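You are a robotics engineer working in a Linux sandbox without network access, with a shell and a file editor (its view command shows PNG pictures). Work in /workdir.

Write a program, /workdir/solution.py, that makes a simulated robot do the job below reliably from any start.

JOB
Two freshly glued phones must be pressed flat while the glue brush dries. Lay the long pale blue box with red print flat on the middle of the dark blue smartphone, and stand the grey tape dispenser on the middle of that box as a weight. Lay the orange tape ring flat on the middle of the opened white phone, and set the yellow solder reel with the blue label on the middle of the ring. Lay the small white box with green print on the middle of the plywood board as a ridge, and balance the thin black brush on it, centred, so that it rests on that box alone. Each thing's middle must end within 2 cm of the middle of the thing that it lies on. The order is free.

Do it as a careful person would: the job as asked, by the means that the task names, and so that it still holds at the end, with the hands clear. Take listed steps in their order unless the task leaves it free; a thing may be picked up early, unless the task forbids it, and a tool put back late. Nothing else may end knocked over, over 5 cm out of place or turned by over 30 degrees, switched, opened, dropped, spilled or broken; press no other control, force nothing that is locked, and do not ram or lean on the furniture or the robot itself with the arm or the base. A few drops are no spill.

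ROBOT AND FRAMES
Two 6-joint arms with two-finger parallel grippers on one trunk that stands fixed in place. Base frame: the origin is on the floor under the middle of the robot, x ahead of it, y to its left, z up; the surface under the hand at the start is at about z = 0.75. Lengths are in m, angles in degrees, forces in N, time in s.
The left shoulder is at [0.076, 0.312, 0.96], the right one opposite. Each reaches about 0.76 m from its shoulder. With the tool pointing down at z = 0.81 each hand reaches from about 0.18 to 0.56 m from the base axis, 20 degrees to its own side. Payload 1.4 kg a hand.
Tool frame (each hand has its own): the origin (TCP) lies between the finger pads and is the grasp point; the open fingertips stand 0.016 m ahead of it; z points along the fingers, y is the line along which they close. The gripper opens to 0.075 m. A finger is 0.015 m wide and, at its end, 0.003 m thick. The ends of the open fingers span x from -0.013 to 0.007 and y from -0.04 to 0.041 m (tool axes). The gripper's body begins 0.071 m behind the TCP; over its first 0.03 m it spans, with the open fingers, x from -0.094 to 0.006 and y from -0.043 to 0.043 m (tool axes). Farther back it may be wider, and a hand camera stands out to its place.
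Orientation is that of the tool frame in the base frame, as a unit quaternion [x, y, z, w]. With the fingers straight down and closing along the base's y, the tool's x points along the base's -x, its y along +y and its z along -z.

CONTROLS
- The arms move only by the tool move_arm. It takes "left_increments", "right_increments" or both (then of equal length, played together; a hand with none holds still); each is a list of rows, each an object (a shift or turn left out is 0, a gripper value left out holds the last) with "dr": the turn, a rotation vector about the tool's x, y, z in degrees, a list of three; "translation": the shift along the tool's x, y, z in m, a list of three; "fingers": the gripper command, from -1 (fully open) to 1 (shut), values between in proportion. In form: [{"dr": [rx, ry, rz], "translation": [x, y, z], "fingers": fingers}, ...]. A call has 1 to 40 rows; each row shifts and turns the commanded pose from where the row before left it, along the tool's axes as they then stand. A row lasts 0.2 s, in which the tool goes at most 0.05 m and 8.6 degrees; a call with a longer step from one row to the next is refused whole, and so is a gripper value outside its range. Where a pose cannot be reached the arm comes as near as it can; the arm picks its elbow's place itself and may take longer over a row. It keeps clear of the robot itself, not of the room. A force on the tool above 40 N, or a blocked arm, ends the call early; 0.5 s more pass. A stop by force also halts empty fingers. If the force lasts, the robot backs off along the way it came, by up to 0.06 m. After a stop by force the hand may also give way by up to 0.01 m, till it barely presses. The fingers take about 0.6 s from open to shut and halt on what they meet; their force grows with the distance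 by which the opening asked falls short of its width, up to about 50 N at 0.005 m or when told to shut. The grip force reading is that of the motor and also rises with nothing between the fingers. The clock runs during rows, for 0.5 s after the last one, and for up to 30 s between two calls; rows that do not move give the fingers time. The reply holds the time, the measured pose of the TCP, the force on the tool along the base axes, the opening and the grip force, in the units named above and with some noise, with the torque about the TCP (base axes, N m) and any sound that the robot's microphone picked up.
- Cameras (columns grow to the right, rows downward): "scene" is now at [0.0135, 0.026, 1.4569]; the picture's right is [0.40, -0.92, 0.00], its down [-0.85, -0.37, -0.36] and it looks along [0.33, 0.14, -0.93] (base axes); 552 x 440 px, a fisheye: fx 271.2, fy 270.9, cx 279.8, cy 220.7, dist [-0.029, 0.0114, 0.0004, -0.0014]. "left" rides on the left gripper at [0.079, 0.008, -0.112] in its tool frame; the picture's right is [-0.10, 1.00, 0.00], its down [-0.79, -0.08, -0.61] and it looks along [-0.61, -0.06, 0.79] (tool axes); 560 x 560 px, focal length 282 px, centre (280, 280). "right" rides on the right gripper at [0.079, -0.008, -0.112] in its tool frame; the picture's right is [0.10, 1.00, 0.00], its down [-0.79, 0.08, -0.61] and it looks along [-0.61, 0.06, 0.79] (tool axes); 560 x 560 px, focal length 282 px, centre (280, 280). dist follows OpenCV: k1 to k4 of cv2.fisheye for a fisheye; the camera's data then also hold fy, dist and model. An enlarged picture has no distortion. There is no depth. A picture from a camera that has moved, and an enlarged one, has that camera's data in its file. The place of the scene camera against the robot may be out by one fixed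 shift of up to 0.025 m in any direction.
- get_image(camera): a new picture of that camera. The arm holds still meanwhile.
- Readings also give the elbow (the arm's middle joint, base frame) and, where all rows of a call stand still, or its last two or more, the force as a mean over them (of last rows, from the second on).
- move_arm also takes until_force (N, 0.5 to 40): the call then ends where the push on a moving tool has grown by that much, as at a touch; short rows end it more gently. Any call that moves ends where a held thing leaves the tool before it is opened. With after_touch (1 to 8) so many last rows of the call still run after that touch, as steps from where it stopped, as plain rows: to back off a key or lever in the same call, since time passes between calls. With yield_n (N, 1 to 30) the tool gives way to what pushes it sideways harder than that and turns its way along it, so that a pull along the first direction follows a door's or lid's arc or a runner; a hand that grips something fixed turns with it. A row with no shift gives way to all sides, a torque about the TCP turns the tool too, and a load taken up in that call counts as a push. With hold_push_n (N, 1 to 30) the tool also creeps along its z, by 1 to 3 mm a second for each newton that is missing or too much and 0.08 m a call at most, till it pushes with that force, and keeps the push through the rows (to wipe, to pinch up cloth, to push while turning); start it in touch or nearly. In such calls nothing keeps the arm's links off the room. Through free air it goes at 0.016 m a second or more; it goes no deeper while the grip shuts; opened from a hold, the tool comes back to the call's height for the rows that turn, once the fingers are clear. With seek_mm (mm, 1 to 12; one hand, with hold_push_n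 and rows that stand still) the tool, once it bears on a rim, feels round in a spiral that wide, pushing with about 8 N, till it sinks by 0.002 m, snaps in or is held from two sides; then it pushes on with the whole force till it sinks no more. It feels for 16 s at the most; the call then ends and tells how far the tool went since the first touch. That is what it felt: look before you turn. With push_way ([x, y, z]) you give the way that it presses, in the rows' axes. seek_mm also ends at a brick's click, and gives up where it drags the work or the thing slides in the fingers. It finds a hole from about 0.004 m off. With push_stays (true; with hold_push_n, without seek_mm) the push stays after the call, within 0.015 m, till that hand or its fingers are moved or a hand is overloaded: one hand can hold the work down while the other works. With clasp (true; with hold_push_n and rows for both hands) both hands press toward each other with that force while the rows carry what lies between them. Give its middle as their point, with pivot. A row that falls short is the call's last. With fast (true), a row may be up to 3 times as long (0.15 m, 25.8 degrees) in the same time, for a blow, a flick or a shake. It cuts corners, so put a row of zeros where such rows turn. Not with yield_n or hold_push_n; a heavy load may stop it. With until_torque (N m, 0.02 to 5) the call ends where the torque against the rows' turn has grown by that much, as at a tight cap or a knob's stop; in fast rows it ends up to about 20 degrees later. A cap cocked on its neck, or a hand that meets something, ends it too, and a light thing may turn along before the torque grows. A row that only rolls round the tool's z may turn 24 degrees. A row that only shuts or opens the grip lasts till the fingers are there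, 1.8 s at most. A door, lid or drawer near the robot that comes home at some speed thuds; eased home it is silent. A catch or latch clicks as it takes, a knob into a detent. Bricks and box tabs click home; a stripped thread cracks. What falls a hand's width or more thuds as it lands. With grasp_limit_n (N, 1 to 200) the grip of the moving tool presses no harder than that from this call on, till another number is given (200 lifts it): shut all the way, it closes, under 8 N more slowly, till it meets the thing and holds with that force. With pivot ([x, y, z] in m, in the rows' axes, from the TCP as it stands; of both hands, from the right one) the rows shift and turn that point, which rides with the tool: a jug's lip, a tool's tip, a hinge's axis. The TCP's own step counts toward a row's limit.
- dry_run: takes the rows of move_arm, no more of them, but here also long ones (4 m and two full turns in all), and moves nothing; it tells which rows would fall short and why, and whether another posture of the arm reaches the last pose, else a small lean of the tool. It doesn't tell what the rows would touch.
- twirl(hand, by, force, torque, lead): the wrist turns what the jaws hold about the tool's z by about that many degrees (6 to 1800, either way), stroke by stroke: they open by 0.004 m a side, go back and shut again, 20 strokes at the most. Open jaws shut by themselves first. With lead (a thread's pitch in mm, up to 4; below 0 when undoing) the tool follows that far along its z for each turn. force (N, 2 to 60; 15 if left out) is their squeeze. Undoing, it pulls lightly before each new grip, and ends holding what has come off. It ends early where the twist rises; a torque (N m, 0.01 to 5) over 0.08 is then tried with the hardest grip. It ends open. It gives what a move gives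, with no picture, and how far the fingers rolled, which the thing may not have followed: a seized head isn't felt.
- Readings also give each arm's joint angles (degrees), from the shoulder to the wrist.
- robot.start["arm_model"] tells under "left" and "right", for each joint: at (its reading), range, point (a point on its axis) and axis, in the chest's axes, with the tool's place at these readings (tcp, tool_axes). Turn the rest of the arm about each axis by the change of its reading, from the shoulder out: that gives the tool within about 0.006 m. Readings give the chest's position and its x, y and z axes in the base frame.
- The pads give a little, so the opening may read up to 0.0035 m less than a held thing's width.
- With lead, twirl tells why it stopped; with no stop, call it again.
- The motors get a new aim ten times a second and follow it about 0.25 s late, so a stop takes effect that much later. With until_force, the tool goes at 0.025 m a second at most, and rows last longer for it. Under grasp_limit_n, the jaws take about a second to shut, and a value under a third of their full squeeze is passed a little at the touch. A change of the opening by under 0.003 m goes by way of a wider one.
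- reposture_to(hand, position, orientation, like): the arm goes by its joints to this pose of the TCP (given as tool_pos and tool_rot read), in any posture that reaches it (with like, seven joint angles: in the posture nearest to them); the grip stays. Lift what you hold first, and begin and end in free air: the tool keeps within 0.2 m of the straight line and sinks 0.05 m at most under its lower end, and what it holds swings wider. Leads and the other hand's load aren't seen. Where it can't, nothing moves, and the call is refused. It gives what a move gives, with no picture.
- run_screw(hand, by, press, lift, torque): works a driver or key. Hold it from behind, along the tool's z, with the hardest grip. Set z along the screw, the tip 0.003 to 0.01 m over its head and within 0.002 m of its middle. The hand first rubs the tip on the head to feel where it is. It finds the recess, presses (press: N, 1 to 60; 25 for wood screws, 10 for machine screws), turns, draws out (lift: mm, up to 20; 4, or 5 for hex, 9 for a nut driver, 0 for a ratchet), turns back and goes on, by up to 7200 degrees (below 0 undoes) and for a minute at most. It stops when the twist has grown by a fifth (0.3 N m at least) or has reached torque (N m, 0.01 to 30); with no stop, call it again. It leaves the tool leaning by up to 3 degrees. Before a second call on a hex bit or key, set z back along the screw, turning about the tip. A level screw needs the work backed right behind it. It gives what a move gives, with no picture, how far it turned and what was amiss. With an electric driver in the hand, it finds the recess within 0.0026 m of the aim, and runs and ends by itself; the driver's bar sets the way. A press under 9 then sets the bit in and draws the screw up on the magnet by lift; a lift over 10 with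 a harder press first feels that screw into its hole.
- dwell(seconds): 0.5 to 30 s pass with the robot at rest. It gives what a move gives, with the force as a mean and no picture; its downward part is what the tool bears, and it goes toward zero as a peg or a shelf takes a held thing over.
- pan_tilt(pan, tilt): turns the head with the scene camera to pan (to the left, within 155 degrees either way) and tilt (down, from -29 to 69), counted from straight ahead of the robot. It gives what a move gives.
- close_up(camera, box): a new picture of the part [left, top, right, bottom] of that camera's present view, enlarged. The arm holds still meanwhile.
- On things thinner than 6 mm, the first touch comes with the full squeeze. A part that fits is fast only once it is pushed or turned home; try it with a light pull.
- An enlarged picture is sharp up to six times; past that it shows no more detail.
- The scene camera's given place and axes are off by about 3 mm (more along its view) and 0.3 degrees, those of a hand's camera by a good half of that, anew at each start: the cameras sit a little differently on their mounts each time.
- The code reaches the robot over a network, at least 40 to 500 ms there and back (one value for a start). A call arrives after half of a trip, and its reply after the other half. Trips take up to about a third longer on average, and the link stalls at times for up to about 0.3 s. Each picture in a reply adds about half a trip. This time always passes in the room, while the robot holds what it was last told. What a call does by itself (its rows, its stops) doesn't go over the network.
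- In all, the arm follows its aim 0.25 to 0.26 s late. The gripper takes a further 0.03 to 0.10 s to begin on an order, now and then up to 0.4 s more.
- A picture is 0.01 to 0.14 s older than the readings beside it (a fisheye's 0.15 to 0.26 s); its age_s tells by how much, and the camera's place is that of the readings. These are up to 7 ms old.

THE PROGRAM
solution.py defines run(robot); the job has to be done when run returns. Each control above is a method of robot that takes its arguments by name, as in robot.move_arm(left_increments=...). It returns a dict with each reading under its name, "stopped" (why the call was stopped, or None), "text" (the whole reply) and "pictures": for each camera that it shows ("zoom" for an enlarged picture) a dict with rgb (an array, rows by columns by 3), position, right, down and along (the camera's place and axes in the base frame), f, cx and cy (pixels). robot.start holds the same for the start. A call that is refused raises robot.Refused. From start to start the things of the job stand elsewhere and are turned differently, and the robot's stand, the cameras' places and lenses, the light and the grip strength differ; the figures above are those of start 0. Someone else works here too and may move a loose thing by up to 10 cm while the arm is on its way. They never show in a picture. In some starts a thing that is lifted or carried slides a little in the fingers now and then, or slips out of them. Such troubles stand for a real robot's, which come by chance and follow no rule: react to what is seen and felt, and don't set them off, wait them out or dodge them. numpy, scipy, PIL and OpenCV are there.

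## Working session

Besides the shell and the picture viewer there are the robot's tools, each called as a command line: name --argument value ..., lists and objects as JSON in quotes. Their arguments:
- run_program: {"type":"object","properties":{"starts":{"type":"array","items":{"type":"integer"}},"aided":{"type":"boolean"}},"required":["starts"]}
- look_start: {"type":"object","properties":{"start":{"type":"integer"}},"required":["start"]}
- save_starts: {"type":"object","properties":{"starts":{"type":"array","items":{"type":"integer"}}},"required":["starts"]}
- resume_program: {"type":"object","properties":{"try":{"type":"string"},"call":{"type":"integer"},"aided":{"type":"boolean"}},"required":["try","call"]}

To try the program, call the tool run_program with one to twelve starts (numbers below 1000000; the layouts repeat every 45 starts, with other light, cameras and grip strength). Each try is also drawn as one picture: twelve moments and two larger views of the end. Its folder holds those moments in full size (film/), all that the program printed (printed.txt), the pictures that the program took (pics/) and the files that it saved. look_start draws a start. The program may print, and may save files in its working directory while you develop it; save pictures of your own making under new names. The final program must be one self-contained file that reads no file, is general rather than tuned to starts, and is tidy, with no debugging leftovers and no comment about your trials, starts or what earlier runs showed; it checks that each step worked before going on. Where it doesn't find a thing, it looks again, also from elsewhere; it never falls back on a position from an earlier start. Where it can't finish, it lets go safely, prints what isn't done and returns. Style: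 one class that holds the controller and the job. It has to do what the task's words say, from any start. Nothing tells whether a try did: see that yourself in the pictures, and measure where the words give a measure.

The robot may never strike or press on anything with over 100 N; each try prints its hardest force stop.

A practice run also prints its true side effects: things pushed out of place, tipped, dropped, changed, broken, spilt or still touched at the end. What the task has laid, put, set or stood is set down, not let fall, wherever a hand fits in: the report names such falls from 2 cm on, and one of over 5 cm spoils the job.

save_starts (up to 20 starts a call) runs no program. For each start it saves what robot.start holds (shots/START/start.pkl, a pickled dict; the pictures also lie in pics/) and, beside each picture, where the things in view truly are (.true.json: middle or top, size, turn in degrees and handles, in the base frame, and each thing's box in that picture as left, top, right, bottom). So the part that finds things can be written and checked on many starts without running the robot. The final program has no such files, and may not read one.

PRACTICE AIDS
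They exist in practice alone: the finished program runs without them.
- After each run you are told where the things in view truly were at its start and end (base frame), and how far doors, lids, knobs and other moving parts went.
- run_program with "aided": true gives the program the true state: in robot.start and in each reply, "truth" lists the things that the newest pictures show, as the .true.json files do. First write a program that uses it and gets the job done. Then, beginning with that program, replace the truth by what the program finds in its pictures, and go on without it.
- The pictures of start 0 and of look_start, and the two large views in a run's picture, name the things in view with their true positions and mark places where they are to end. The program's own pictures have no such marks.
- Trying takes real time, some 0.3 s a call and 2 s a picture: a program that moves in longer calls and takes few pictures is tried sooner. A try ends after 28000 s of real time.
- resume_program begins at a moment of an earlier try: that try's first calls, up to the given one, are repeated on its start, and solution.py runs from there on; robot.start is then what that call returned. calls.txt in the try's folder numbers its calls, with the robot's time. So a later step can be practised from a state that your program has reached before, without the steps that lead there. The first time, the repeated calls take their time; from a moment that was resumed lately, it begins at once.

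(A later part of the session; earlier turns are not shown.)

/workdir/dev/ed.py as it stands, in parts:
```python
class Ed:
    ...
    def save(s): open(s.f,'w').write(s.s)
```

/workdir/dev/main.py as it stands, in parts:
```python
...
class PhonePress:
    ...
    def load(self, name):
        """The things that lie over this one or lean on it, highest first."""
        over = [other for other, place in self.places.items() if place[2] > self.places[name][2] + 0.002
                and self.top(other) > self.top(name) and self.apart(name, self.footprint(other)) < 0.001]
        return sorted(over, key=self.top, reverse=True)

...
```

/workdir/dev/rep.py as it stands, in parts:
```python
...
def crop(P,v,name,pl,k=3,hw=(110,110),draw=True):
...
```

run_program --starts '[460,467,474,481,488,495]'

```text
start 460: the program ran to its end; ended at 294 s after 231 calls; force stops 0; side effects: none; picture: runs/033_start460/film.png
truly, at the start (base frame, m): blue cable box middle [0.337, 0.275, 0.762], turned 90.0 degrees; blue smartphone middle [0.56, 0.117, 0.754], turned 180.0 degrees; tape dispenser middle [0.471, 0.311, 0.786], turned -180.0 degrees; heat tape roll middle [0.652, 0.082, 0.756], turned 15.0 degrees; opened white phone middle [0.58, -0.1, 0.753], turned 90.0 degrees; solder reel middle [0.63, -0.231, 0.763], turned 90.0 degrees; small white cable box middle [0.328, -0.25, 0.765], turned 90.0 degrees; plywood work board middle [0.427, 0.02, 0.754], turned 98.0 degrees; black board brush middle [0.496, -0.205, 0.758], turned 180.0 degrees; phone battery middle [0.58, -0.128, 0.754], turned 91.0 degrees; steel tweezers middle [0.317, -0.44, 0.754], turned 90.0 degrees; tweezers leg middle [0.323, -0.45, 0.754], turned to -0.0 degrees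 (shut 0.0, open 5.0); pale phone mid-frame middle [0.42, -0.45, 0.753], turned 90.0 degrees
truly, at the end (base frame, m): blue cable box middle [0.558, 0.119, 0.771], turned 102.0 degrees; blue smartphone middle [0.56, 0.117, 0.754], turned -180.0 degrees; tape dispenser middle [0.552, 0.119, 0.819], turned 101.0 degrees; heat tape roll middle [0.584, -0.105, 0.762], turned 11.0 degrees; opened white phone middle [0.58, -0.1, 0.753], turned 90.0 degrees; solder reel middle [0.594, -0.104, 0.781], turned 94.0 degrees; small white cable box middle [0.429, 0.017, 0.774], turned 58.0 degrees; plywood work board middle [0.427, 0.02, 0.754], turned 98.0 degrees; black board brush middle [0.43, 0.016, 0.797], turned -123.0 degrees; steel tweezers middle [0.317, -0.44, 0.754], turned 90.0 degrees; tweezers leg middle [0.323, -0.45, 0.754], turned to -0.0 degrees (shut 0.0, open 5.0); red screwdriver middle [0.4, 0.511, 0.756], turned 90.0 degrees; pale phone mid-frame middle [0.42, -0.45, 0.753], turned 90.0 degrees; white adaptor box middle [0.565, -0.55, 0.78], turned 86.0 degrees
truly, parts that move: tweezers leg turns from 0 (shut) to 5 (open) degrees: -0 at the start, -0 to -0 on the way, -0 at the end; far board screw turns from 0 (shut) to 360 (open) degrees: 0 at the start, 0 to 0 on the way, 0 at the end; near board screw turns from 0 (shut) to 360 (open) degrees: 0 at the start, 0 to 0 on the way, 0 at the end; phone louder key slides from 0 (shut) to 1 (open) mm: -0 at the start, -0 to -0 on the way, -0 at the end; phone quieter key slides from 0 (shut) to 1 (open) mm: -0 at the start, -0 to -0 on the way, -0 at the end; phone power key slides from 0 (shut) to 1 (open) mm: -0 at the start, -0 to -0 on the way, -0 at the end
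The job is done.

start 467: the program ran to its end; ended at 316 s after 241 calls; force stops 0; side effects: none; picture: runs/033_start467/film.png
truly, at the start (base frame, m): blue cable box middle [0.318, 0.295, 0.762], turned 90.0 degrees; blue smartphone middle [0.56, 0.168, 0.754], turned -180.0 degrees; tape dispenser middle [0.457, 0.436, 0.786], turned -180.0 degrees; heat tape roll middle [0.669, 0.155, 0.756], turned 126.0 degrees; opened white phone middle [0.58, -0.05, 0.753], turned 90.0 degrees; solder reel middle [0.63, -0.181, 0.763], turned 90.0 degrees; small white cable box middle [0.367, -0.246, 0.765], turned 90.0 degrees; plywood work board middle [0.388, -0.011, 0.754], turned 166.0 degrees; black board brush middle [0.507, -0.252, 0.758], turned -180.0 degrees; phone battery middle [0.58, -0.078, 0.754], turned 92.0 degrees; tweezers leg middle [0.323, -0.4, 0.754], turned to -0.0 degrees (shut 0.0, open 5.0); steel tweezers middle [0.317, -0.39, 0.754], turned 90.0 degrees; pale phone mid-frame middle [0.42, -0.4, 0.753], turned 90.0 degrees; red screwdriver middle [0.4, 0.561, 0.756], turned 90.0 degrees
truly, at the end (base frame, m): blue cable box middle [0.56, 0.164, 0.771], turned 91.0 degrees; blue smartphone middle [0.56, 0.168, 0.754], turned -180.0 degrees; tape dispenser middle [0.562, 0.165, 0.819], turned 101.0 degrees; heat tape roll middle [0.59, -0.053, 0.762], turned 115.0 degrees; opened white phone middle [0.582, -0.051, 0.753], turned 90.0 degrees; solder reel middle [0.598, -0.052, 0.781], turned 94.0 degrees; small white cable box middle [0.388, -0.011, 0.774], turned 56.0 degrees; plywood work board middle [0.388, -0.011, 0.754], turned 166.0 degrees; black board brush middle [0.384, -0.016, 0.797], turned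 -124.0 degrees; steel tweezers middle [0.317, -0.39, 0.754], turned 90.0 degrees; tweezers leg middle [0.323, -0.4, 0.754], turned to -0.0 degrees (shut 0.0, open 5.0); red screwdriver middle [0.4, 0.561, 0.756], turned 90.0 degrees; pale phone mid-frame middle [0.42, -0.4, 0.753], turned 90.0 degrees; white adaptor box middle [0.565, -0.5, 0.78], turned 86.0 degrees
truly, parts that move: tweezers leg turns from 0 (shut) to 5 (open) degrees: -0 at the start, -0 to -0 on the way, -0 at the end; near board screw turns from 0 (shut) to 360 (open) degrees: 0 at the start, 0 to 0 on the way, 0 at the end; far board screw turns from 0 (shut) to 360 (open) degrees: 0 at the start, 0 to 0 on the way, 0 at the end; phone louder key slides from 0 (shut) to 1 (open) mm: -0 at the start, -0 to -0 on the way, -0 at the end; phone power key slides from 0 (shut) to 1 (open) mm: -0 at the start, -0 to -0 on the way, -0 at the end
The job is done.

start 474: the program ran to its end; ended at 346 s after 267 calls; force stops 0; side effects: none; picture: runs/033_start474/film.png
truly, at the start (base frame, m): blue cable box middle [0.429, 0.218, 0.762], turned 90.0 degrees; blue smartphone middle [0.61, 0.117, 0.754], turned 180.0 degrees; tape dispenser middle [0.459, 0.34, 0.786], turned -180.0 degrees; heat tape roll middle [0.702, 0.08, 0.756], turned -152.0 degrees; opened white phone middle [0.63, -0.1, 0.753], turned 90.0 degrees; solder reel middle [0.68, -0.231, 0.763], turned 90.0 degrees; small white cable box middle [0.399, -0.282, 0.765], turned 90.0 degrees; plywood work board middle [0.398, -0.028, 0.754], turned 84.0 degrees; black board brush middle [0.503, -0.304, 0.758], turned 180.0 degrees; red screwdriver middle [0.45, 0.511, 0.756], turned 90.0 degrees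; steel tweezers middle [0.367, -0.44, 0.754], turned 90.0 degrees; tweezers leg middle [0.373, -0.45, 0.754], turned to -0.0 degrees (shut 0.0, open 5.0); phone battery middle [0.63, -0.128, 0.754], turned 91.0 degrees; pale phone mid-frame middle [0.47, -0.45, 0.753], turned 90.0 degrees
truly, at the end (base frame, m): blue cable box middle [0.606, 0.115, 0.771], turned -17.0 degrees; blue smartphone middle [0.61, 0.117, 0.754], turned 180.0 degrees; tape dispenser middle [0.602, 0.11, 0.819], turned 161.0 degrees; heat tape roll middle [0.635, -0.101, 0.762], turned -145.0 degrees; opened white phone middle [0.63, -0.1, 0.753], turned 90.0 degrees; solder reel middle [0.645, -0.1, 0.781], turned 96.0 degrees; small white cable box middle [0.4, -0.027, 0.774], turned 54.0 degrees; plywood work board middle [0.398, -0.028, 0.754], turned 84.0 degrees; black board brush middle [0.402, -0.029, 0.797], turned -126.0 degrees; steel tweezers middle [0.367, -0.44, 0.754], turned 90.0 degrees; tweezers leg middle [0.373, -0.45, 0.754], turned to -0.0 degrees (shut 0.0, open 5.0); red screwdriver middle [0.45, 0.511, 0.756], turned 90.0 degrees; pale phone mid-frame middle [0.47, -0.45, 0.753], turned 90.0 degrees
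truly, parts that move: tweezers leg turns from 0 (shut) to 5 (open) degrees: -0 at the start, -0 to -0 on the way, -0 at the end; far board screw turns from 0 (shut) to 360 (open) degrees: 0 at the start, 0 to 0 on the way, 0 at the end; phone quieter key slides from 0 (shut) to 1 (open) mm: -0 at the start, -0 to -0 on the way, -0 at the end; phone louder key slides from 0 (shut) to 1 (open) mm: -0 at the start, -0 to -0 on the way, -0 at the end
The job is done.

start 481: the program ran to its end; ended at 445 s after 261 calls; force stops 0; side effects: none; picture: runs/033_start481/film.png
truly, at the start (base frame, m): blue cable box middle [0.345, 0.256, 0.762], turned 90.0 degrees; blue smartphone middle [0.51, 0.168, 0.754], turned -180.0 degrees; tape dispenser middle [0.513, 0.299, 0.786], turned -180.0 degrees; heat tape roll middle [0.606, 0.074, 0.756], turned -116.0 degrees; opened white phone middle [0.53, -0.05, 0.753], turned 90.0 degrees; solder reel middle [0.58, -0.181, 0.763], turned 90.0 degrees; small white cable box middle [0.313, -0.176, 0.765], turned 90.0 degrees; plywood work board middle [0.4, 0.05, 0.754], turned 90.0 degrees; black board brush middle [0.367, -0.254, 0.758], turned -180.0 degrees; phone battery middle [0.53, -0.078, 0.754], turned 92.0 degrees; steel tweezers middle [0.267, -0.39, 0.754], turned 90.0 degrees; tweezers leg middle [0.273, -0.4, 0.754], turned to -0.0 degrees (shut 0.0, open 5.0); pale phone mid-frame middle [0.37, -0.4, 0.753], turned 90.0 degrees; dark phone mid-frame middle [0.64, 0.295, 0.753], turned 82.0 degrees
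truly, at the end (base frame, m): blue cable box middle [0.505, 0.166, 0.771], turned 91.0 degrees; blue smartphone middle [0.508, 0.168, 0.754], turned -180.0 degrees; tape dispenser middle [0.504, 0.166, 0.819], turned 89.0 degrees; heat tape roll middle [0.525, -0.046, 0.762], turned -118.0 degrees; opened white phone middle [0.53, -0.05, 0.753], turned 90.0 degrees; solder reel middle [0.534, -0.056, 0.781], turned 59.0 degrees; small white cable box middle [0.399, 0.05, 0.774], turned 120.0 degrees; plywood work board middle [0.4, 0.05, 0.754], turned 90.0 degrees; black board brush middle [0.397, 0.052, 0.797], turned -61.0 degrees; steel tweezers middle [0.267, -0.39, 0.754], turned 90.0 degrees; tweezers leg middle [0.273, -0.4, 0.754], turned to -0.0 degrees (shut 0.0, open 5.0); red screwdriver middle [0.35, 0.561, 0.756], turned 90.0 degrees; pale phone mid-frame middle [0.37, -0.4, 0.753], turned 90.0 degrees; white adaptor box middle [0.515, -0.5, 0.78], turned 86.0 degrees; red glue box middle [0.625, 0.51, 0.81], turned 95.0 degrees
truly, parts that move: tweezers leg turns from 0 (shut) to 5 (open) degrees: -0 at the start, -0 to -0 on the way, -0 at the end; phone power key slides from 0 (shut) to 1 (open) mm: -0 at the start, -0 to -0 on the way, -0 at the end; far board screw turns from 0 (shut) to 360 (open) degrees: 0 at the start, 0 to 0 on the way, 0 at the end; near board screw turns from 0 (shut) to 360 (open) degrees: 0 at the start, 0 to 0 on the way, 0 at the end; phone louder key slides from 0 (shut) to 1 (open) mm: -0 at the start, -0 to -0 on the way, -0 at the end; phone quieter key slides from 0 (shut) to 1 (open) mm: -0 at the start, -0 to -0 on the way, -0 at the end
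Trouble: the reel has left the fingers.
Trouble: the reel has left the fingers.
The job is done.

start 488: the program ran to its end; ended at 353 s after 260 calls; force stops 0; side effects: none; picture: runs/033_start488/film.png
truly, at the start (base frame, m): blue cable box middle [0.45, 0.262, 0.762], turned 90.0 degrees; blue smartphone middle [0.61, 0.068, 0.754], turned -180.0 degrees; tape dispenser middle [0.562, 0.297, 0.788], turned -179.0 degrees; heat tape roll middle [0.7, 0.084, 0.756], turned 170.0 degrees; opened white phone middle [0.63, -0.15, 0.753], turned 90.0 degrees; small white cable box middle [0.461, -0.295, 0.765], turned 90.0 degrees; plywood work board middle [0.5, -0.05, 0.754], turned 90.0 degrees; black board brush middle [0.429, -0.412, 0.758], turned -180.0 degrees; red screwdriver middle [0.45, 0.461, 0.756], turned 90.0 degrees; phone battery middle [0.63, -0.178, 0.754], turned 92.0 degrees; steel tweezers middle [0.367, -0.49, 0.754], turned 90.0 degrees; tweezers leg middle [0.373, -0.5, 0.754], turned to -0.0 degrees (shut 0.0, open 5.0)
truly, at the end (base frame, m): blue cable box middle [0.615, 0.065, 0.771], turned -50.0 degrees; blue smartphone middle [0.609, 0.067, 0.754], turned -180.0 degrees; tape dispenser middle [0.616, 0.066, 0.819], turned 131.0 degrees; heat tape roll middle [0.631, -0.147, 0.762], turned 176.0 degrees; opened white phone middle [0.629, -0.147, 0.753], turned 90.0 degrees; solder reel middle [0.64, -0.145, 0.781], turned 94.0 degrees; small white cable box middle [0.497, -0.049, 0.774], turned 52.0 degrees; plywood work board middle [0.5, -0.05, 0.754], turned 90.0 degrees; black board brush middle [0.495, -0.05, 0.797], turned -127.0 degrees; steel tweezers middle [0.367, -0.49, 0.754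], turned 90.0 degrees; tweezers leg middle [0.373, -0.5, 0.754], turned to -0.0 degrees (shut 0.0, open 5.0); red screwdriver middle [0.45, 0.461, 0.756], turned 90.0 degrees; pale phone mid-frame middle [0.47, -0.5, 0.753], turned 90.0 degrees
truly, parts that move: tweezers leg turns from 0 (shut) to 5 (open) degrees: -0 at the start, -0 to -0 on the way, -0 at the end; phone louder key slides from 0 (shut) to 1 (open) mm: -0 at the start, -0 to -0 on the way, -0 at the end; phone quieter key slides from 0 (shut) to 1 (open) mm: -0 at the start, -0 to -0 on the way, -0 at the end; phone power key slides from 0 (shut) to 1 (open) mm: -0 at the start, -0 to -0 on the way, -0 at the end; far board screw turns from 0 (shut) to 360 (open) degrees: 0 at the start, 0 to 0 on the way, 0 at the end
The job is done.

start 495: the program ran to its end; ended at 397 s after 282 calls; force stops 0; side effects: none; picture: runs/033_start495/film.png
truly, at the start (base frame, m): blue cable box middle [0.483, 0.219, 0.762], turned 90.0 degrees; blue smartphone middle [0.56, 0.117, 0.754], turned 180.0 degrees; tape dispenser middle [0.426, 0.404, 0.786], turned -180.0 degrees; heat tape roll middle [0.765, 0.092, 0.756], turned 174.0 degrees; opened white phone middle [0.58, -0.1, 0.753], turned 90.0 degrees; solder reel middle [0.63, -0.231, 0.763], turned 90.0 degrees; small white cable box middle [0.497, -0.13, 0.765], turned 90.0 degrees; plywood work board middle [0.393, 0.001, 0.754], turned 93.0 degrees; black board brush middle [0.437, -0.365, 0.758], turned 180.0 degrees; red screwdriver middle [0.4, 0.511, 0.756], turned 90.0 degrees; phone battery middle [0.58, -0.128, 0.754], turned 91.0 degrees; steel tweezers middle [0.317, -0.44, 0.754], turned 90.0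 degrees; tweezers leg middle [0.323, -0.45, 0.754], turned to -0.0 degrees (shut 0.0, open 5.0); red glue box middle [0.675, 0.46, 0.81], turned 95.0 degrees; pale phone mid-frame middle [0.42, -0.45, 0.753], turned 90.0 degrees; red tool kit box middle [0.69, 0.452, 0.771], turned 84.0 degrees
truly, at the end (base frame, m): blue cable box middle [0.557, 0.117, 0.771], turned 111.0 degrees; blue smartphone middle [0.56, 0.118, 0.754], turned -180.0 degrees; tape dispenser middle [0.555, 0.117, 0.819], turned 110.0 degrees; heat tape roll middle [0.58, -0.1, 0.762], turned 170.0 degrees; opened white phone middle [0.58, -0.1, 0.753], turned 90.0 degrees; solder reel middle [0.586, -0.098, 0.781], turned 94.0 degrees; small white cable box middle [0.389, 0.0, 0.774], turned 63.0 degrees; plywood work board middle [0.393, 0.001, 0.754], turned 93.0 degrees; black board brush middle [0.385, -0.001, 0.797], turned -117.0 degrees; steel tweezers middle [0.317, -0.44, 0.754], turned 90.0 degrees; tweezers leg middle [0.323, -0.45, 0.754], turned to -0.0 degrees (shut 0.0, open 5.0); red screwdriver middle [0.4, 0.511, 0.756], turned 90.0 degrees; pale phone mid-frame middle [0.42, -0.45, 0.753], turned 90.0 degrees; white adaptor box middle [0.565, -0.55, 0.78], turned 86.0 degrees
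truly, parts that move: tweezers leg turns from 0 (shut) to 5 (open) degrees: -0 at the start, -0 to -0 on the way, -0 at the end; far board screw turns from 0 (shut) to 360 (open) degrees: 0 at the start, 0 to 0 on the way, 0 at the end; near board screw turns from 0 (shut) to 360 (open) degrees: 0 at the start, 0 to 0 on the way, 0 at the end; phone louder key slides from 0 (shut) to 1 (open) mm: -0 at the start, -0 to -0 on the way, -0 at the end
Trouble: the left hand cannot take the ring from where it is.
The job is done.
```

run_program --starts '[503,520,529,534,536,539]'

```text
start 503: the program ran to its end; ended at 386 s after 300 calls; force stops 0; side effects: none; picture: runs/034_start503/film.png
truly, at the start (base frame, m): blue cable box middle [0.445, 0.163, 0.762], turned 90.0 degrees; blue smartphone middle [0.61, 0.067, 0.754], turned 180.0 degrees; tape dispenser middle [0.568, 0.36, 0.791], turned -180.0 degrees; heat tape roll middle [0.715, 0.072, 0.756], turned 156.0 degrees; opened white phone middle [0.63, -0.15, 0.753], turned 90.0 degrees; solder reel middle [0.68, -0.281, 0.763], turned 90.0 degrees; small white cable box middle [0.457, -0.269, 0.765], turned 90.0 degrees; plywood work board middle [0.408, -0.064, 0.754], turned -83.0 degrees; black board brush middle [0.542, -0.4, 0.758], turned 180.0 degrees; phone battery middle [0.63, -0.178, 0.754], turned 91.0 degrees; steel tweezers middle [0.367, -0.49, 0.754], turned 90.0 degrees; tweezers leg middle [0.373, -0.5, 0.754], turned to -0.0 degrees (shut 0.0, open 5.0); pale phone mid-frame middle [0.47, -0.5, 0.753], turned 90.0 degrees; red screwdriver middle [0.45, 0.461, 0.756], turned 90.0 degrees
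truly, at the end (base frame, m): blue cable box middle [0.608, 0.067, 0.771], turned 131.0 degrees; blue smartphone middle [0.61, 0.067, 0.754], turned 180.0 degrees; tape dispenser middle [0.605, 0.07, 0.819], turned 130.0 degrees; heat tape roll middle [0.634, -0.151, 0.762], turned -176.0 degrees; opened white phone middle [0.63, -0.15, 0.753], turned 90.0 degrees; solder reel middle [0.638, -0.152, 0.781], turned 86.0 degrees; small white cable box middle [0.409, -0.067, 0.774], turned 56.0 degrees; plywood work board middle [0.408, -0.064, 0.754], turned -83.0 degrees; black board brush middle [0.411, -0.072, 0.797], turned -123.0 degrees; steel tweezers middle [0.367, -0.49, 0.754], turned 90.0 degrees; tweezers leg middle [0.373, -0.5, 0.754], turned to -0.0 degrees (shut 0.0, open 5.0); red screwdriver middle [0.45, 0.461, 0.756], turned 90.0 degrees; pale phone mid-frame middle [0.47, -0.5, 0.753], turned 90.0 degrees
truly, parts that move: tweezers leg turns from 0 (shut) to 5 (open) degrees: -0 at the start, -0 to -0 on the way, -0 at the end; far board screw turns from 0 (shut) to 360 (open) degrees: 0 at the start, 0 to 0 on the way, 0 at the end; phone quieter key slides from 0 (shut) to 1 (open) mm: -0 at the start, -0 to -0 on the way, -0 at the end; phone louder key slides from 0 (shut) to 1 (open) mm: -0 at the start, -0 to -0 on the way, -0 at the end
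The job is done.

start 520: the program ran to its end; ended at 354 s after 262 calls; force stops 0; side effects: none; picture: runs/034_start520/film.png
truly, at the start (base frame, m): blue cable box middle [0.48, 0.204, 0.762], turned 90.0 degrees; blue smartphone middle [0.61, 0.067, 0.754], turned 180.0 degrees; tape dispenser middle [0.505, 0.325, 0.786], turned -180.0 degrees; heat tape roll middle [0.705, 0.073, 0.756], turned -12.0 degrees; opened white phone middle [0.63, -0.15, 0.753], turned 90.0 degrees; solder reel middle [0.68, -0.281, 0.763], turned 90.0 degrees; small white cable box middle [0.382, -0.269, 0.765], turned 90.0 degrees; plywood work board middle [0.5, -0.05, 0.754], turned 90.0 degrees; black board brush middle [0.46, -0.343, 0.758], turned 180.0 degrees; red screwdriver middle [0.45, 0.461, 0.756], turned 90.0 degrees; phone battery middle [0.63, -0.178, 0.754], turned 91.0 degrees; red glue box middle [0.725, 0.41, 0.81], turned 95.0 degrees; steel tweezers middle [0.367, -0.49, 0.754], turned 90.0 degrees; tweezers leg middle [0.373, -0.5, 0.754], turned to -0.0 degrees (shut 0.0, open 5.0)
truly, at the end (base frame, m): blue cable box middle [0.608, 0.069, 0.771], turned -49.0 degrees; blue smartphone middle [0.61, 0.067, 0.754], turned -180.0 degrees; tape dispenser middle [0.607, 0.069, 0.819], turned 140.0 degrees; heat tape roll middle [0.634, -0.148, 0.762], turned -13.0 degrees; opened white phone middle [0.63, -0.15, 0.753], turned 90.0 degrees; solder reel middle [0.643, -0.145, 0.781], turned 92.0 degrees; small white cable box middle [0.5, -0.053, 0.774], turned 50.0 degrees; plywood work board middle [0.5, -0.05, 0.754], turned 90.0 degrees; black board brush middle [0.501, -0.05, 0.797], turned -129.0 degrees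; steel tweezers middle [0.367, -0.49, 0.754], turned 90.0 degrees; tweezers leg middle [0.373, -0.5, 0.754], turned to -0.0 degrees (shut 0.0, open 5.0); red screwdriver middle [0.45, 0.461, 0.756], turned 90.0 degrees; pale phone mid-frame middle [0.47, -0.5, 0.753], turned 90.0 degrees
truly, parts that move: tweezers leg turns from 0 (shut) to 5 (open) degrees: -0 at the start, -0 to -0 on the way, -0 at the end; phone louder key slides from 0 (shut) to 1 (open) mm: -0 at the start, -0 to -0 on the way, -0 at the end; phone quieter key slides from 0 (shut) to 1 (open) mm: -0 at the start, -0 to -0 on the way, -0 at the end; phone power key slides from 0 (shut) to 1 (open) mm: -0 at the start, -0 to -0 on the way, -0 at the end; far board screw turns from 0 (shut) to 360 (open) degrees: 0 at the start, 0 to 0 on the way, 0 at the end
The job is done.

start 529: the program ran to its end; ended at 341 s after 242 calls; force stops 0; side effects: none; picture: runs/034_start529/film.png
truly, at the start (base frame, m): blue cable box middle [0.327, 0.257, 0.762], turned 90.0 degrees; blue smartphone middle [0.51, 0.067, 0.754], turned 180.0 degrees; tape dispenser middle [0.451, 0.281, 0.786], turned -180.0 degrees; heat tape roll middle [0.703, 0.013, 0.756], turned -84.0 degrees; opened white phone middle [0.53, -0.15, 0.753], turned 90.0 degrees; solder reel middle [0.58, -0.281, 0.763], turned 90.0 degrees; small white cable box middle [0.336, -0.248, 0.765], turned 90.0 degrees; plywood work board middle [0.356, 0.005, 0.754], turned -72.0 degrees; black board brush middle [0.45, -0.407, 0.758], turned 180.0 degrees; phone battery middle [0.53, -0.178, 0.754], turned 91.0 degrees; red screwdriver middle [0.35, 0.461, 0.756], turned 90.0 degrees; dark phone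 mid-frame middle [0.64, 0.195, 0.753], turned 82.0 degrees; red glue box middle [0.625, 0.41, 0.81], turned 95.0 degrees; tweezers leg middle [0.273, -0.5, 0.754], turned to -0.0 degrees (shut 0.0, open 5.0); red tool kit box middle [0.64, 0.402, 0.771], turned 84.0 degrees; pale phone mid-frame middle [0.37, -0.5, 0.753], turned 90.0 degrees
truly, at the end (base frame, m): blue cable box middle [0.506, 0.07, 0.771], turned 81.0 degrees; blue smartphone middle [0.508, 0.068, 0.754], turned 180.0 degrees; tape dispenser middle [0.508, 0.068, 0.819], turned 81.0 degrees; opened white phone middle [0.53, -0.15, 0.753], turned 90.0 degrees; solder reel middle [0.535, -0.15, 0.781], turned 87.0 degrees; small white cable box middle [0.356, 0.006, 0.774], turned 118.0 degrees; plywood work board middle [0.356, 0.005, 0.754], turned -72.0 degrees; black board brush middle [0.357, 0.002, 0.797], turned -63.0 degrees; steel tweezers middle [0.267, -0.49, 0.754], turned 90.0 degrees; tweezers leg middle [0.273, -0.5, 0.754], turned to -0.0 degrees (shut 0.0, open 5.0); red screwdriver middle [0.35, 0.461, 0.756], turned 90.0 degrees; pale phone mid-frame middle [0.37, -0.5, 0.753], turned 90.0 degrees; phone battery middle [0.53, -0.178, 0.754], turned 91.0 degrees; white adaptor box middle [0.515, -0.6, 0.78], turned 86.0 degrees
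truly, parts that move: tweezers leg turns from 0 (shut) to 5 (open) degrees: -0 at the start, -0 to -0 on the way, -0 at the end; far board screw turns from 0 (shut) to 360 (open) degrees: 0 at the start, 0 to 0 on the way, 0 at the end; near board screw turns from 0 (shut) to 360 (open) degrees: 0 at the start, 0 to 0 on the way, 0 at the end; phone louder key slides from 0 (shut) to 1 (open) mm: -0 at the start, -0 to -0 on the way, -0 at the end; phone quieter key slides from 0 (shut) to 1 (open) mm: -0 at the start, -0 to -0 on the way, -0 at the end; phone power key slides from 0 (shut) to 1 (open) mm: -0 at the start, -0 to -0 on the way, -0 at the end
The job is done.

start 534: the program ran to its end; ended at 399 s after 312 calls; force stops 0; side effects: none; picture: runs/034_start534/film.png
truly, at the start (base frame, m): blue cable box middle [0.402, 0.286, 0.762], turned 90.0 degrees; blue smartphone middle [0.61, 0.117, 0.754], turned 180.0 degrees; tape dispenser middle [0.582, 0.332, 0.787], turned 180.0 degrees; heat tape roll middle [0.716, 0.049, 0.756], turned 82.0 degrees; opened white phone middle [0.63, -0.1, 0.753], turned 90.0 degrees; solder reel middle [0.68, -0.231, 0.763], turned 90.0 degrees; small white cable box middle [0.56, -0.227, 0.765], turned 90.0 degrees; plywood work board middle [0.43, 0.031, 0.754], turned -91.0 degrees; black board brush middle [0.478, -0.304, 0.758], turned 180.0 degrees; steel tweezers middle [0.367, -0.44, 0.754], turned 90.0 degrees; tweezers leg middle [0.373, -0.45, 0.754], turned to -0.0 degrees (shut 0.0, open 5.0); phone battery middle [0.63, -0.128, 0.754], turned 91.0 degrees; red screwdriver middle [0.45, 0.511, 0.756], turned 90.0 degrees; pale phone mid-frame middle [0.47, -0.45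, 0.753], turned 90.0 degrees
truly, at the end (base frame, m): blue cable box middle [0.613, 0.113, 0.771], turned 132.0 degrees; blue smartphone middle [0.61, 0.117, 0.754], turned 180.0 degrees; tape dispenser middle [0.614, 0.118, 0.819], turned 130.0 degrees; heat tape roll middle [0.634, -0.099, 0.762], turned 45.0 degrees; opened white phone middle [0.63, -0.1, 0.753], turned 90.0 degrees; solder reel middle [0.643, -0.1, 0.781], turned 87.0 degrees; small white cable box middle [0.429, 0.032, 0.774], turned 60.0 degrees; plywood work board middle [0.43, 0.031, 0.754], turned -91.0 degrees; black board brush middle [0.429, 0.032, 0.797], turned -120.0 degrees; steel tweezers middle [0.367, -0.44, 0.754], turned 90.0 degrees; tweezers leg middle [0.373, -0.45, 0.754], turned to -0.0 degrees (shut 0.0, open 5.0); red screwdriver middle [0.45, 0.511, 0.756], turned 90.0 degrees; pale phone mid-frame middle [0.47, -0.45, 0.753], turned 90.0 degrees
truly, parts that move: tweezers leg turns from 0 (shut) to 5 (open) degrees: -0 at the start, -0 to -0 on the way, -0 at the end; phone power key slides from 0 (shut) to 1 (open) mm: -0 at the start, -0 to -0 on the way, -0 at the end; phone quieter key slides from 0 (shut) to 1 (open) mm: -0 at the start, -0 to -0 on the way, -0 at the end; phone louder key slides from 0 (shut) to 1 (open) mm: -0 at the start, -0 to -0 on the way, -0 at the end; far board screw turns from 0 (shut) to 360 (open) degrees: 0 at the start, 0 to 0 on the way, 0 at the end
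The job is done.

start 536: the program ran to its end; ended at 347 s after 276 calls; force stops 0; side effects: none; picture: runs/034_start536/film.png
truly, at the start (base frame, m): blue cable box middle [0.38, 0.227, 0.762], turned 90.0 degrees; blue smartphone middle [0.61, 0.167, 0.754], turned 180.0 degrees; tape dispenser middle [0.557, 0.327, 0.786], turned -180.0 degrees; heat tape roll middle [0.697, -0.022, 0.756], turned -7.0 degrees; opened white phone middle [0.63, -0.05, 0.753], turned 90.0 degrees; solder reel middle [0.68, -0.181, 0.763], turned 90.0 degrees; small white cable box middle [0.487, -0.199, 0.765], turned 90.0 degrees; plywood work board middle [0.5, 0.05, 0.754], turned 90.0 degrees; black board brush middle [0.456, -0.277, 0.758], turned 180.0 degrees; steel tweezers middle [0.367, -0.39, 0.754], turned 90.0 degrees; tweezers leg middle [0.373, -0.4, 0.754], turned to -0.0 degrees (shut 0.0, open 5.0); pale phone mid-frame middle [0.47, -0.4, 0.753], turned 90.0 degrees; phone battery middle [0.63, -0.078, 0.754], turned 91.0 degrees; dark phone mid-frame middle [0.74, 0.295, 0.753], turned 82.0 degrees
truly, at the end (base frame, m): blue cable box middle [0.609, 0.167, 0.771], turned 120.0 degrees; blue smartphone middle [0.61, 0.167, 0.754], turned -180.0 degrees; tape dispenser middle [0.61, 0.167, 0.819], turned 120.0 degrees; heat tape roll middle [0.637, -0.048, 0.762], turned 10.0 degrees; opened white phone middle [0.629, -0.05, 0.753], turned 90.0 degrees; solder reel middle [0.642, -0.047, 0.781], turned 99.0 degrees; small white cable box middle [0.5, 0.048, 0.774], turned 60.0 degrees; plywood work board middle [0.5, 0.05, 0.754], turned 90.0 degrees; black board brush middle [0.499, 0.047, 0.797], turned -120.0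 degrees; steel tweezers middle [0.367, -0.39, 0.754], turned 90.0 degrees; tweezers leg middle [0.373, -0.4, 0.754], turned to -0.0 degrees (shut 0.0, open 5.0); pale phone mid-frame middle [0.47, -0.4, 0.753], turned 90.0 degrees; red screwdriver middle [0.45, 0.561, 0.756], turned 90.0 degrees; white adaptor box middle [0.615, -0.5, 0.78], turned 86.0 degrees
truly, parts that move: tweezers leg turns from 0 (shut) to 5 (open) degrees: -0 at the start, -0 to -0 on the way, -0 at the end; near board screw turns from 0 (shut) to 360 (open) degrees: 0 at the start, 0 to 0 on the way, 0 at the end; far board screw turns from 0 (shut) to 360 (open) degrees: 0 at the start, 0 to 0 on the way, 0 at the end; phone louder key slides from 0 (shut) to 1 (open) mm: -0 at the start, -0 to -0 on the way, -0 at the end; phone quieter key slides from 0 (shut) to 1 (open) mm: -0 at the start, -0 to -0 on the way, -0 at the end; phone power key slides from 0 (shut) to 1 (open) mm: -0 at the start, -0 to -0 on the way, -0 at the end
The job is done.

start 539: the program ran to its end; ended at 379 s after 243 calls; force stops 0; side effects: none; picture: runs/034_start539/film.png
truly, at the start (base frame, m): blue cable box middle [0.355, 0.22, 0.762], turned 90.0 degrees; blue smartphone middle [0.51, 0.117, 0.754], turned 180.0 degrees; tape dispenser middle [0.408, 0.376, 0.786], turned 180.0 degrees; heat tape roll middle [0.73, 0.052, 0.756], turned 93.0 degrees; opened white phone middle [0.53, -0.1, 0.753], turned 90.0 degrees; solder reel middle [0.58, -0.231, 0.763], turned 90.0 degrees; small white cable box middle [0.289, -0.236, 0.765], turned 90.0 degrees; plywood work board middle [0.352, -0.009, 0.754], turned -102.0 degrees; black board brush middle [0.335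, -0.336, 0.758], turned 180.0 degrees; phone battery middle [0.53, -0.128, 0.754], turned 91.0 degrees; tweezers leg middle [0.273, -0.45, 0.754], turned to -0.0 degrees (shut 0.0, open 5.0); steel tweezers middle [0.267, -0.44, 0.754], turned 90.0 degrees; pale phone mid-frame middle [0.37, -0.45, 0.753], turned 90.0 degrees; red screwdriver middle [0.35, 0.511, 0.756], turned 90.0 degrees; dark phone mid-frame middle [0.64, 0.245, 0.753], turned 82.0 degrees
truly, at the end (base frame, m): blue cable box middle [0.508, 0.116, 0.771], turned 91.0 degrees; blue smartphone middle [0.51, 0.117, 0.754], turned -180.0 degrees; tape dispenser middle [0.504, 0.118, 0.819], turned 91.0 degrees; heat tape roll middle [0.527, -0.098, 0.762], turned 110.0 degrees; opened white phone middle [0.53, -0.1, 0.753], turned 90.0 degrees; solder reel middle [0.53, -0.1, 0.781], turned 96.0 degrees; small white cable box middle [0.354, -0.011, 0.774], turned 117.0 degrees; plywood work board middle [0.352, -0.009, 0.754], turned -102.0 degrees; black board brush middle [0.354, -0.01, 0.797], turned -64.0 degrees; steel tweezers middle [0.267, -0.44, 0.754], turned 90.0 degrees; tweezers leg middle [0.273, -0.45, 0.754], turned to -0.0 degrees (shut 0.0, open 5.0); red screwdriver middle [0.35, 0.511, 0.756], turned 90.0 degrees; pale phone mid-frame middle [0.37, -0.45, 0.753], turned 90.0 degrees; white adaptor box middle [0.515, -0.55, 0.78], turned 86.0 degrees; red glue box middle [0.625, 0.46, 0.81], turned 95.0 degrees; phone battery middle [0.53, -0.128, 0.754], turned 91.0 degrees
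truly, parts that move: tweezers leg turns from 0 (shut) to 5 (open) degrees: -0 at the start, -0 to -0 on the way, -0 at the end; far board screw turns from 0 (shut) to 360 (open) degrees: 0 at the start, 0 to 0 on the way, 0 at the end; near board screw turns from 0 (shut) to 360 (open) degrees: 0 at the start, 0 to 0 on the way, 0 at the end; phone louder key slides from 0 (shut) to 1 (open) mm: -0 at the start, -0 to -0 on the way, -0 at the end; phone quieter key slides from 0 (shut) to 1 (open) mm: -0 at the start, -0 to -0 on the way, -0 at the end; phone power key slides from 0 (shut) to 1 (open) mm: -0 at the start, -0 to -0 on the way, -0 at the end
The job is done.
```

```bash
ls /workdir/runs/033_start481; cat /workdir/runs/033_start481/printed.txt
```

```text
calls.txt
film
film.png
pics
printed.txt
solution.py
Trouble: the reel has left the fingers.
Trouble: the reel has left the fingers.
The job is done.
```

```bash
cd /workdir && cmp solution.py dev/main.py && echo same && python3 -m py_compile solution.py && wc -l solution.py && grep -nE "open\(|truth|pickle|imwrite|imread|np\.load|np\.save|debug|TODO" solution.py; grep -n "^class \|^def " solution.py; ls runs | tail -14; for d in runs/033_* runs/034_*; do echo "== $d"; tail -n 8 $d/printed.txt; done
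```

```text
same
1204 solution.py
154:class PhonePress:
1203:def run(robot):
031_start7
032_start412
033_start460
033_start467
033_start474
033_start481
033_start488
033_start495
034_start503
034_start520
034_start529
034_start534
034_start536
034_start539
== runs/033_start460
The job is done.
== runs/033_start467
The job is done.
== runs/033_start474
The job is done.
== runs/033_start481
Trouble: the reel has left the fingers.
Trouble: the reel has left the fingers.
The job is done.
== runs/033_start488
The job is done.
== runs/033_start495
Trouble: the left hand cannot take the ring from where it is.
The job is done.
== runs/034_start503
The job is done.
== runs/034_start520
The job is done.
== runs/034_start529
The job is done.
== runs/034_start534
The job is done.
== runs/034_start536
The job is done.
== runs/034_start539
The job is done.
```

View /workdir/runs/034_start529/film.png

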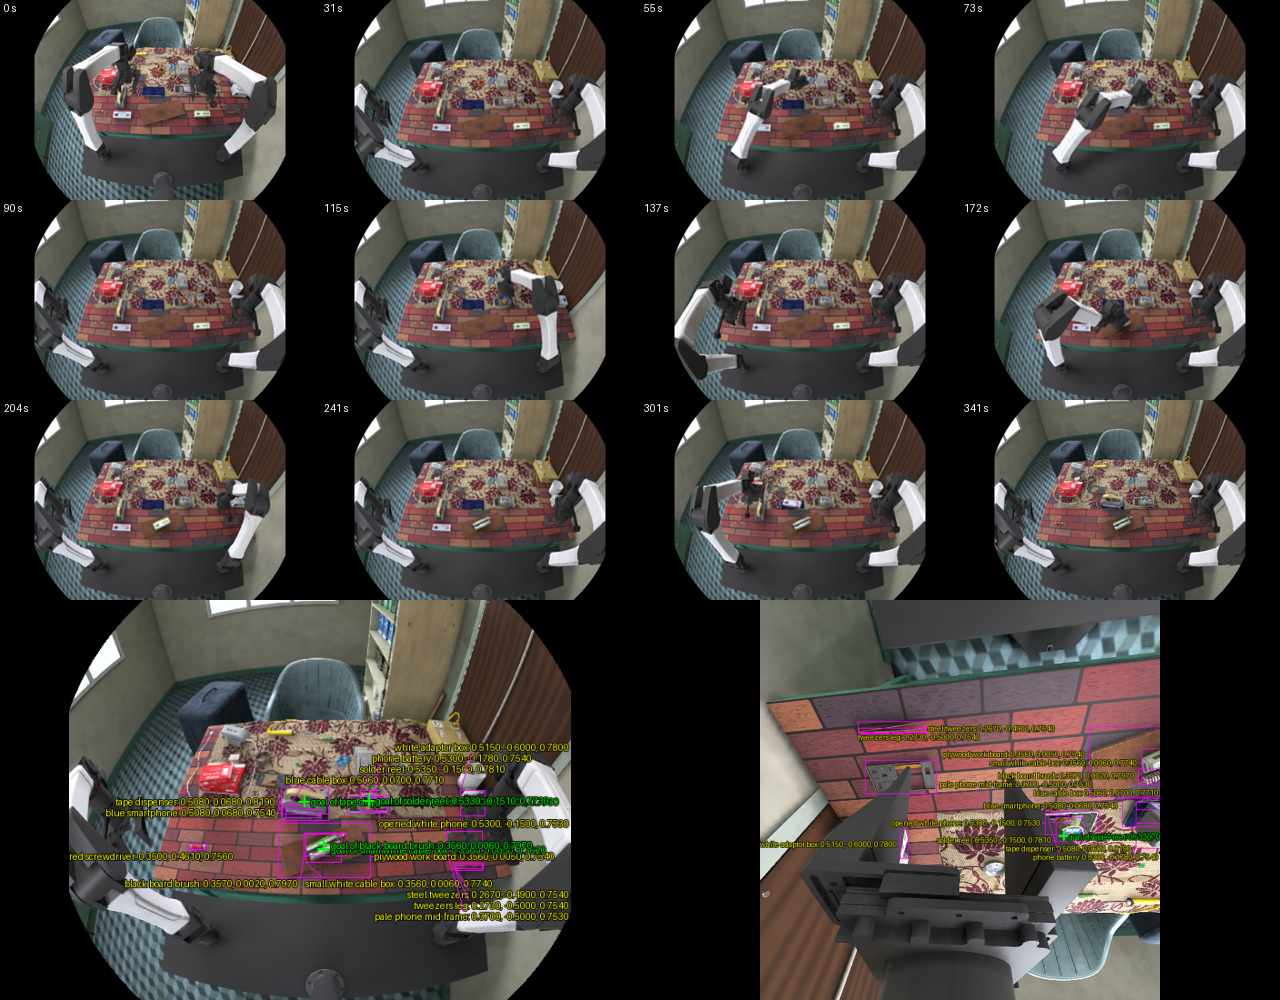

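```bash
cd /workdir/runs/034_start529 && ls; ls pics | grep png | tr '\n' ' '; echo; grep -nE "close_up|get_image" calls.txt | cut -c1-140 | head -70; python3 - <<'E'
import json,glob
f=sorted(glob.glob('pics/*zoom*.json'))
print(len(f)); print(open(f[-1]).read()[:700] if f else '')
E
```

```text
calls.txt
film
film.png
pics
printed.txt
solution.py
000_left.png 000_right.png 000_scene.png 006_scene.png 007_zoom.png 008_zoom.png 009_zoom.png 010_zoom.png 011_zoom.png 012_zoom.png 019_left.png 025_left.png 043_left.png 065_zoom.png 066_zoom.png 067_zoom.png 068_zoom.png 069_zoom.png 070_zoom.png 076_right.png 079_right.png 091_right.png 104_zoom.png 105_zoom.png 106_zoom.png 107_zoom.png 108_zoom.png 109_zoom.png 116_left.png 120_left.png 132_left.png 145_zoom.png 146_zoom.png 147_zoom.png 148_zoom.png 149_zoom.png 150_zoom.png 155_right.png 160_right.png 174_right.png 177_right.png 195_zoom.png 196_zoom.png 197_zoom.png 198_zoom.png 199_zoom.png 200_zoom.png 205_right.png 207_right.png 222_right.png 236_zoom.png 237_zoom.png 238_zoom.png 239_zoom.png 240_zoom.png 241_zoom.png 245_left.png 249_left.png 262_left.png 272_zoom.png 273_zoom.png 274_zoom.png 275_zoom.png 276_zoom.png 277_zoom.png 
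5:5 7.1 s get_image
6:6 7.3 s close_up
7:7 7.6 s close_up
8:8 7.8 s close_up
9:9 8.1 s close_up
10:10 8.4 s close_up
11:11 8.6 s close_up
16:16 37.0 s get_image
21:21 42.8 s get_image
36:36 64.7 s get_image
54:54 88.7 s close_up
55:55 88.9 s close_up
56:56 89.2 s close_up
57:57 89.4 s close_up
58:58 89.7 s close_up
59:59 89.9 s close_up
63:63 96.6 s get_image
66:66 100.6 s get_image
76:76 115.2 s get_image
86:86 131.0 s close_up
87:87 131.2 s close_up
88:88 131.5 s close_up
89:89 131.7 s close_up
90:90 132.0 s close_up
91:91 132.2 s close_up
97:97 142.9 s get_image
100:100 146.7 s get_image
110:110 165.4 s get_image
121:121 183.0 s close_up
122:122 183.3 s close_up
123:123 183.6 s close_up
124:124 183.8 s close_up
125:125 184.1 s close_up
126:126 184.3 s close_up
130:130 192.8 s get_image
135:135 198.8 s get_image
147:147 217.5 s get_image
150:150 221.0 s get_image
166:166 241.4 s close_up
167:167 241.7 s close_up
168:168 241.9 s close_up
169:169 242.2 s close_up
170:170 242.5 s close_up
171:171 242.7 s close_up
176:176 251.3 s get_image
178:178 253.7 s get_image
191:191 271.9 s get_image
204:204 290.6 s close_up
205:205 290.8 s close_up
206:206 291.1 s close_up
207:207 291.3 s close_up
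208:208 291.6 s close_up
209:209 291.9 s close_up
213:213 298.3 s get_image
216:216 302.1 s get_image
228:228 320.6 s get_image
237:237 339.7 s close_up
238:238 340.0 s close_up
239:239 340.2 s close_up
240:240 340.5 s close_up
241:241 340.7 s close_up
242:242 340.9 s close_up
42
{"position": [0.0403, 0.0002, 1.475], "right": [0.0016, -1.0, 0.0], "down": [-0.8201, -0.0013, -0.5722], "along": [0.5722, 0.0009, -0.8201], "f": 1104.9, "cx": 740.3, "cy": 398.9, "age_s": 0.207}
```

```bash
cd /workdir/runs/034_start529 && python3 - <<'E'
import json,numpy as np
from PIL import Image,ImageDraw
def proj(c,p):
    d=np.array(p)-c['position']; z=d@c['along']
    return c['cx']+c['f']*(d@c['right'])/z, c['cy']+c['f']*(d@c['down'])/z
P=[0.530,-0.150,0.765]
tiles=[]
for grp in (range(7,13),range(65,71),range(272,278)):
    best=None
    for i in grp:
        c=json.load(open(f'pics/{i:03d}_zoom.json')); im=Image.open(f'pics/{i:03d}_zoom.png').convert('RGB')
        u,v=proj(c,P); m=min(u,v,im.width-u,im.height-v)
        if best is None or m>best[0]: best=(m,im,u,v,i)
    m,im,u,v,i=best; print(i,round(m))
    tiles.append(im.crop((int(u-130),int(v-100),int(u+130),int(v+100))).resize((520,400),Image.LANCZOS))
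o=Image.new('RGB',(1560,400))
for k,t in enumerate(tiles): o.paste(t,(520*k,0))
o.save('/workdir/dev/ring529.png')
E
```

```text
8 68
66 68
273 68
```

View /workdir/dev/ring529.png

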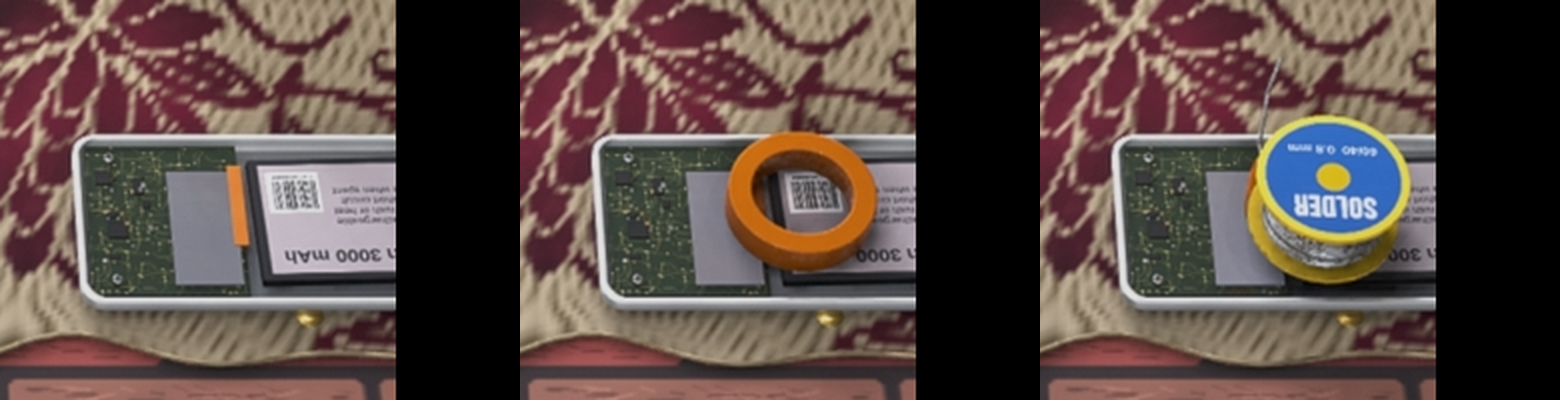

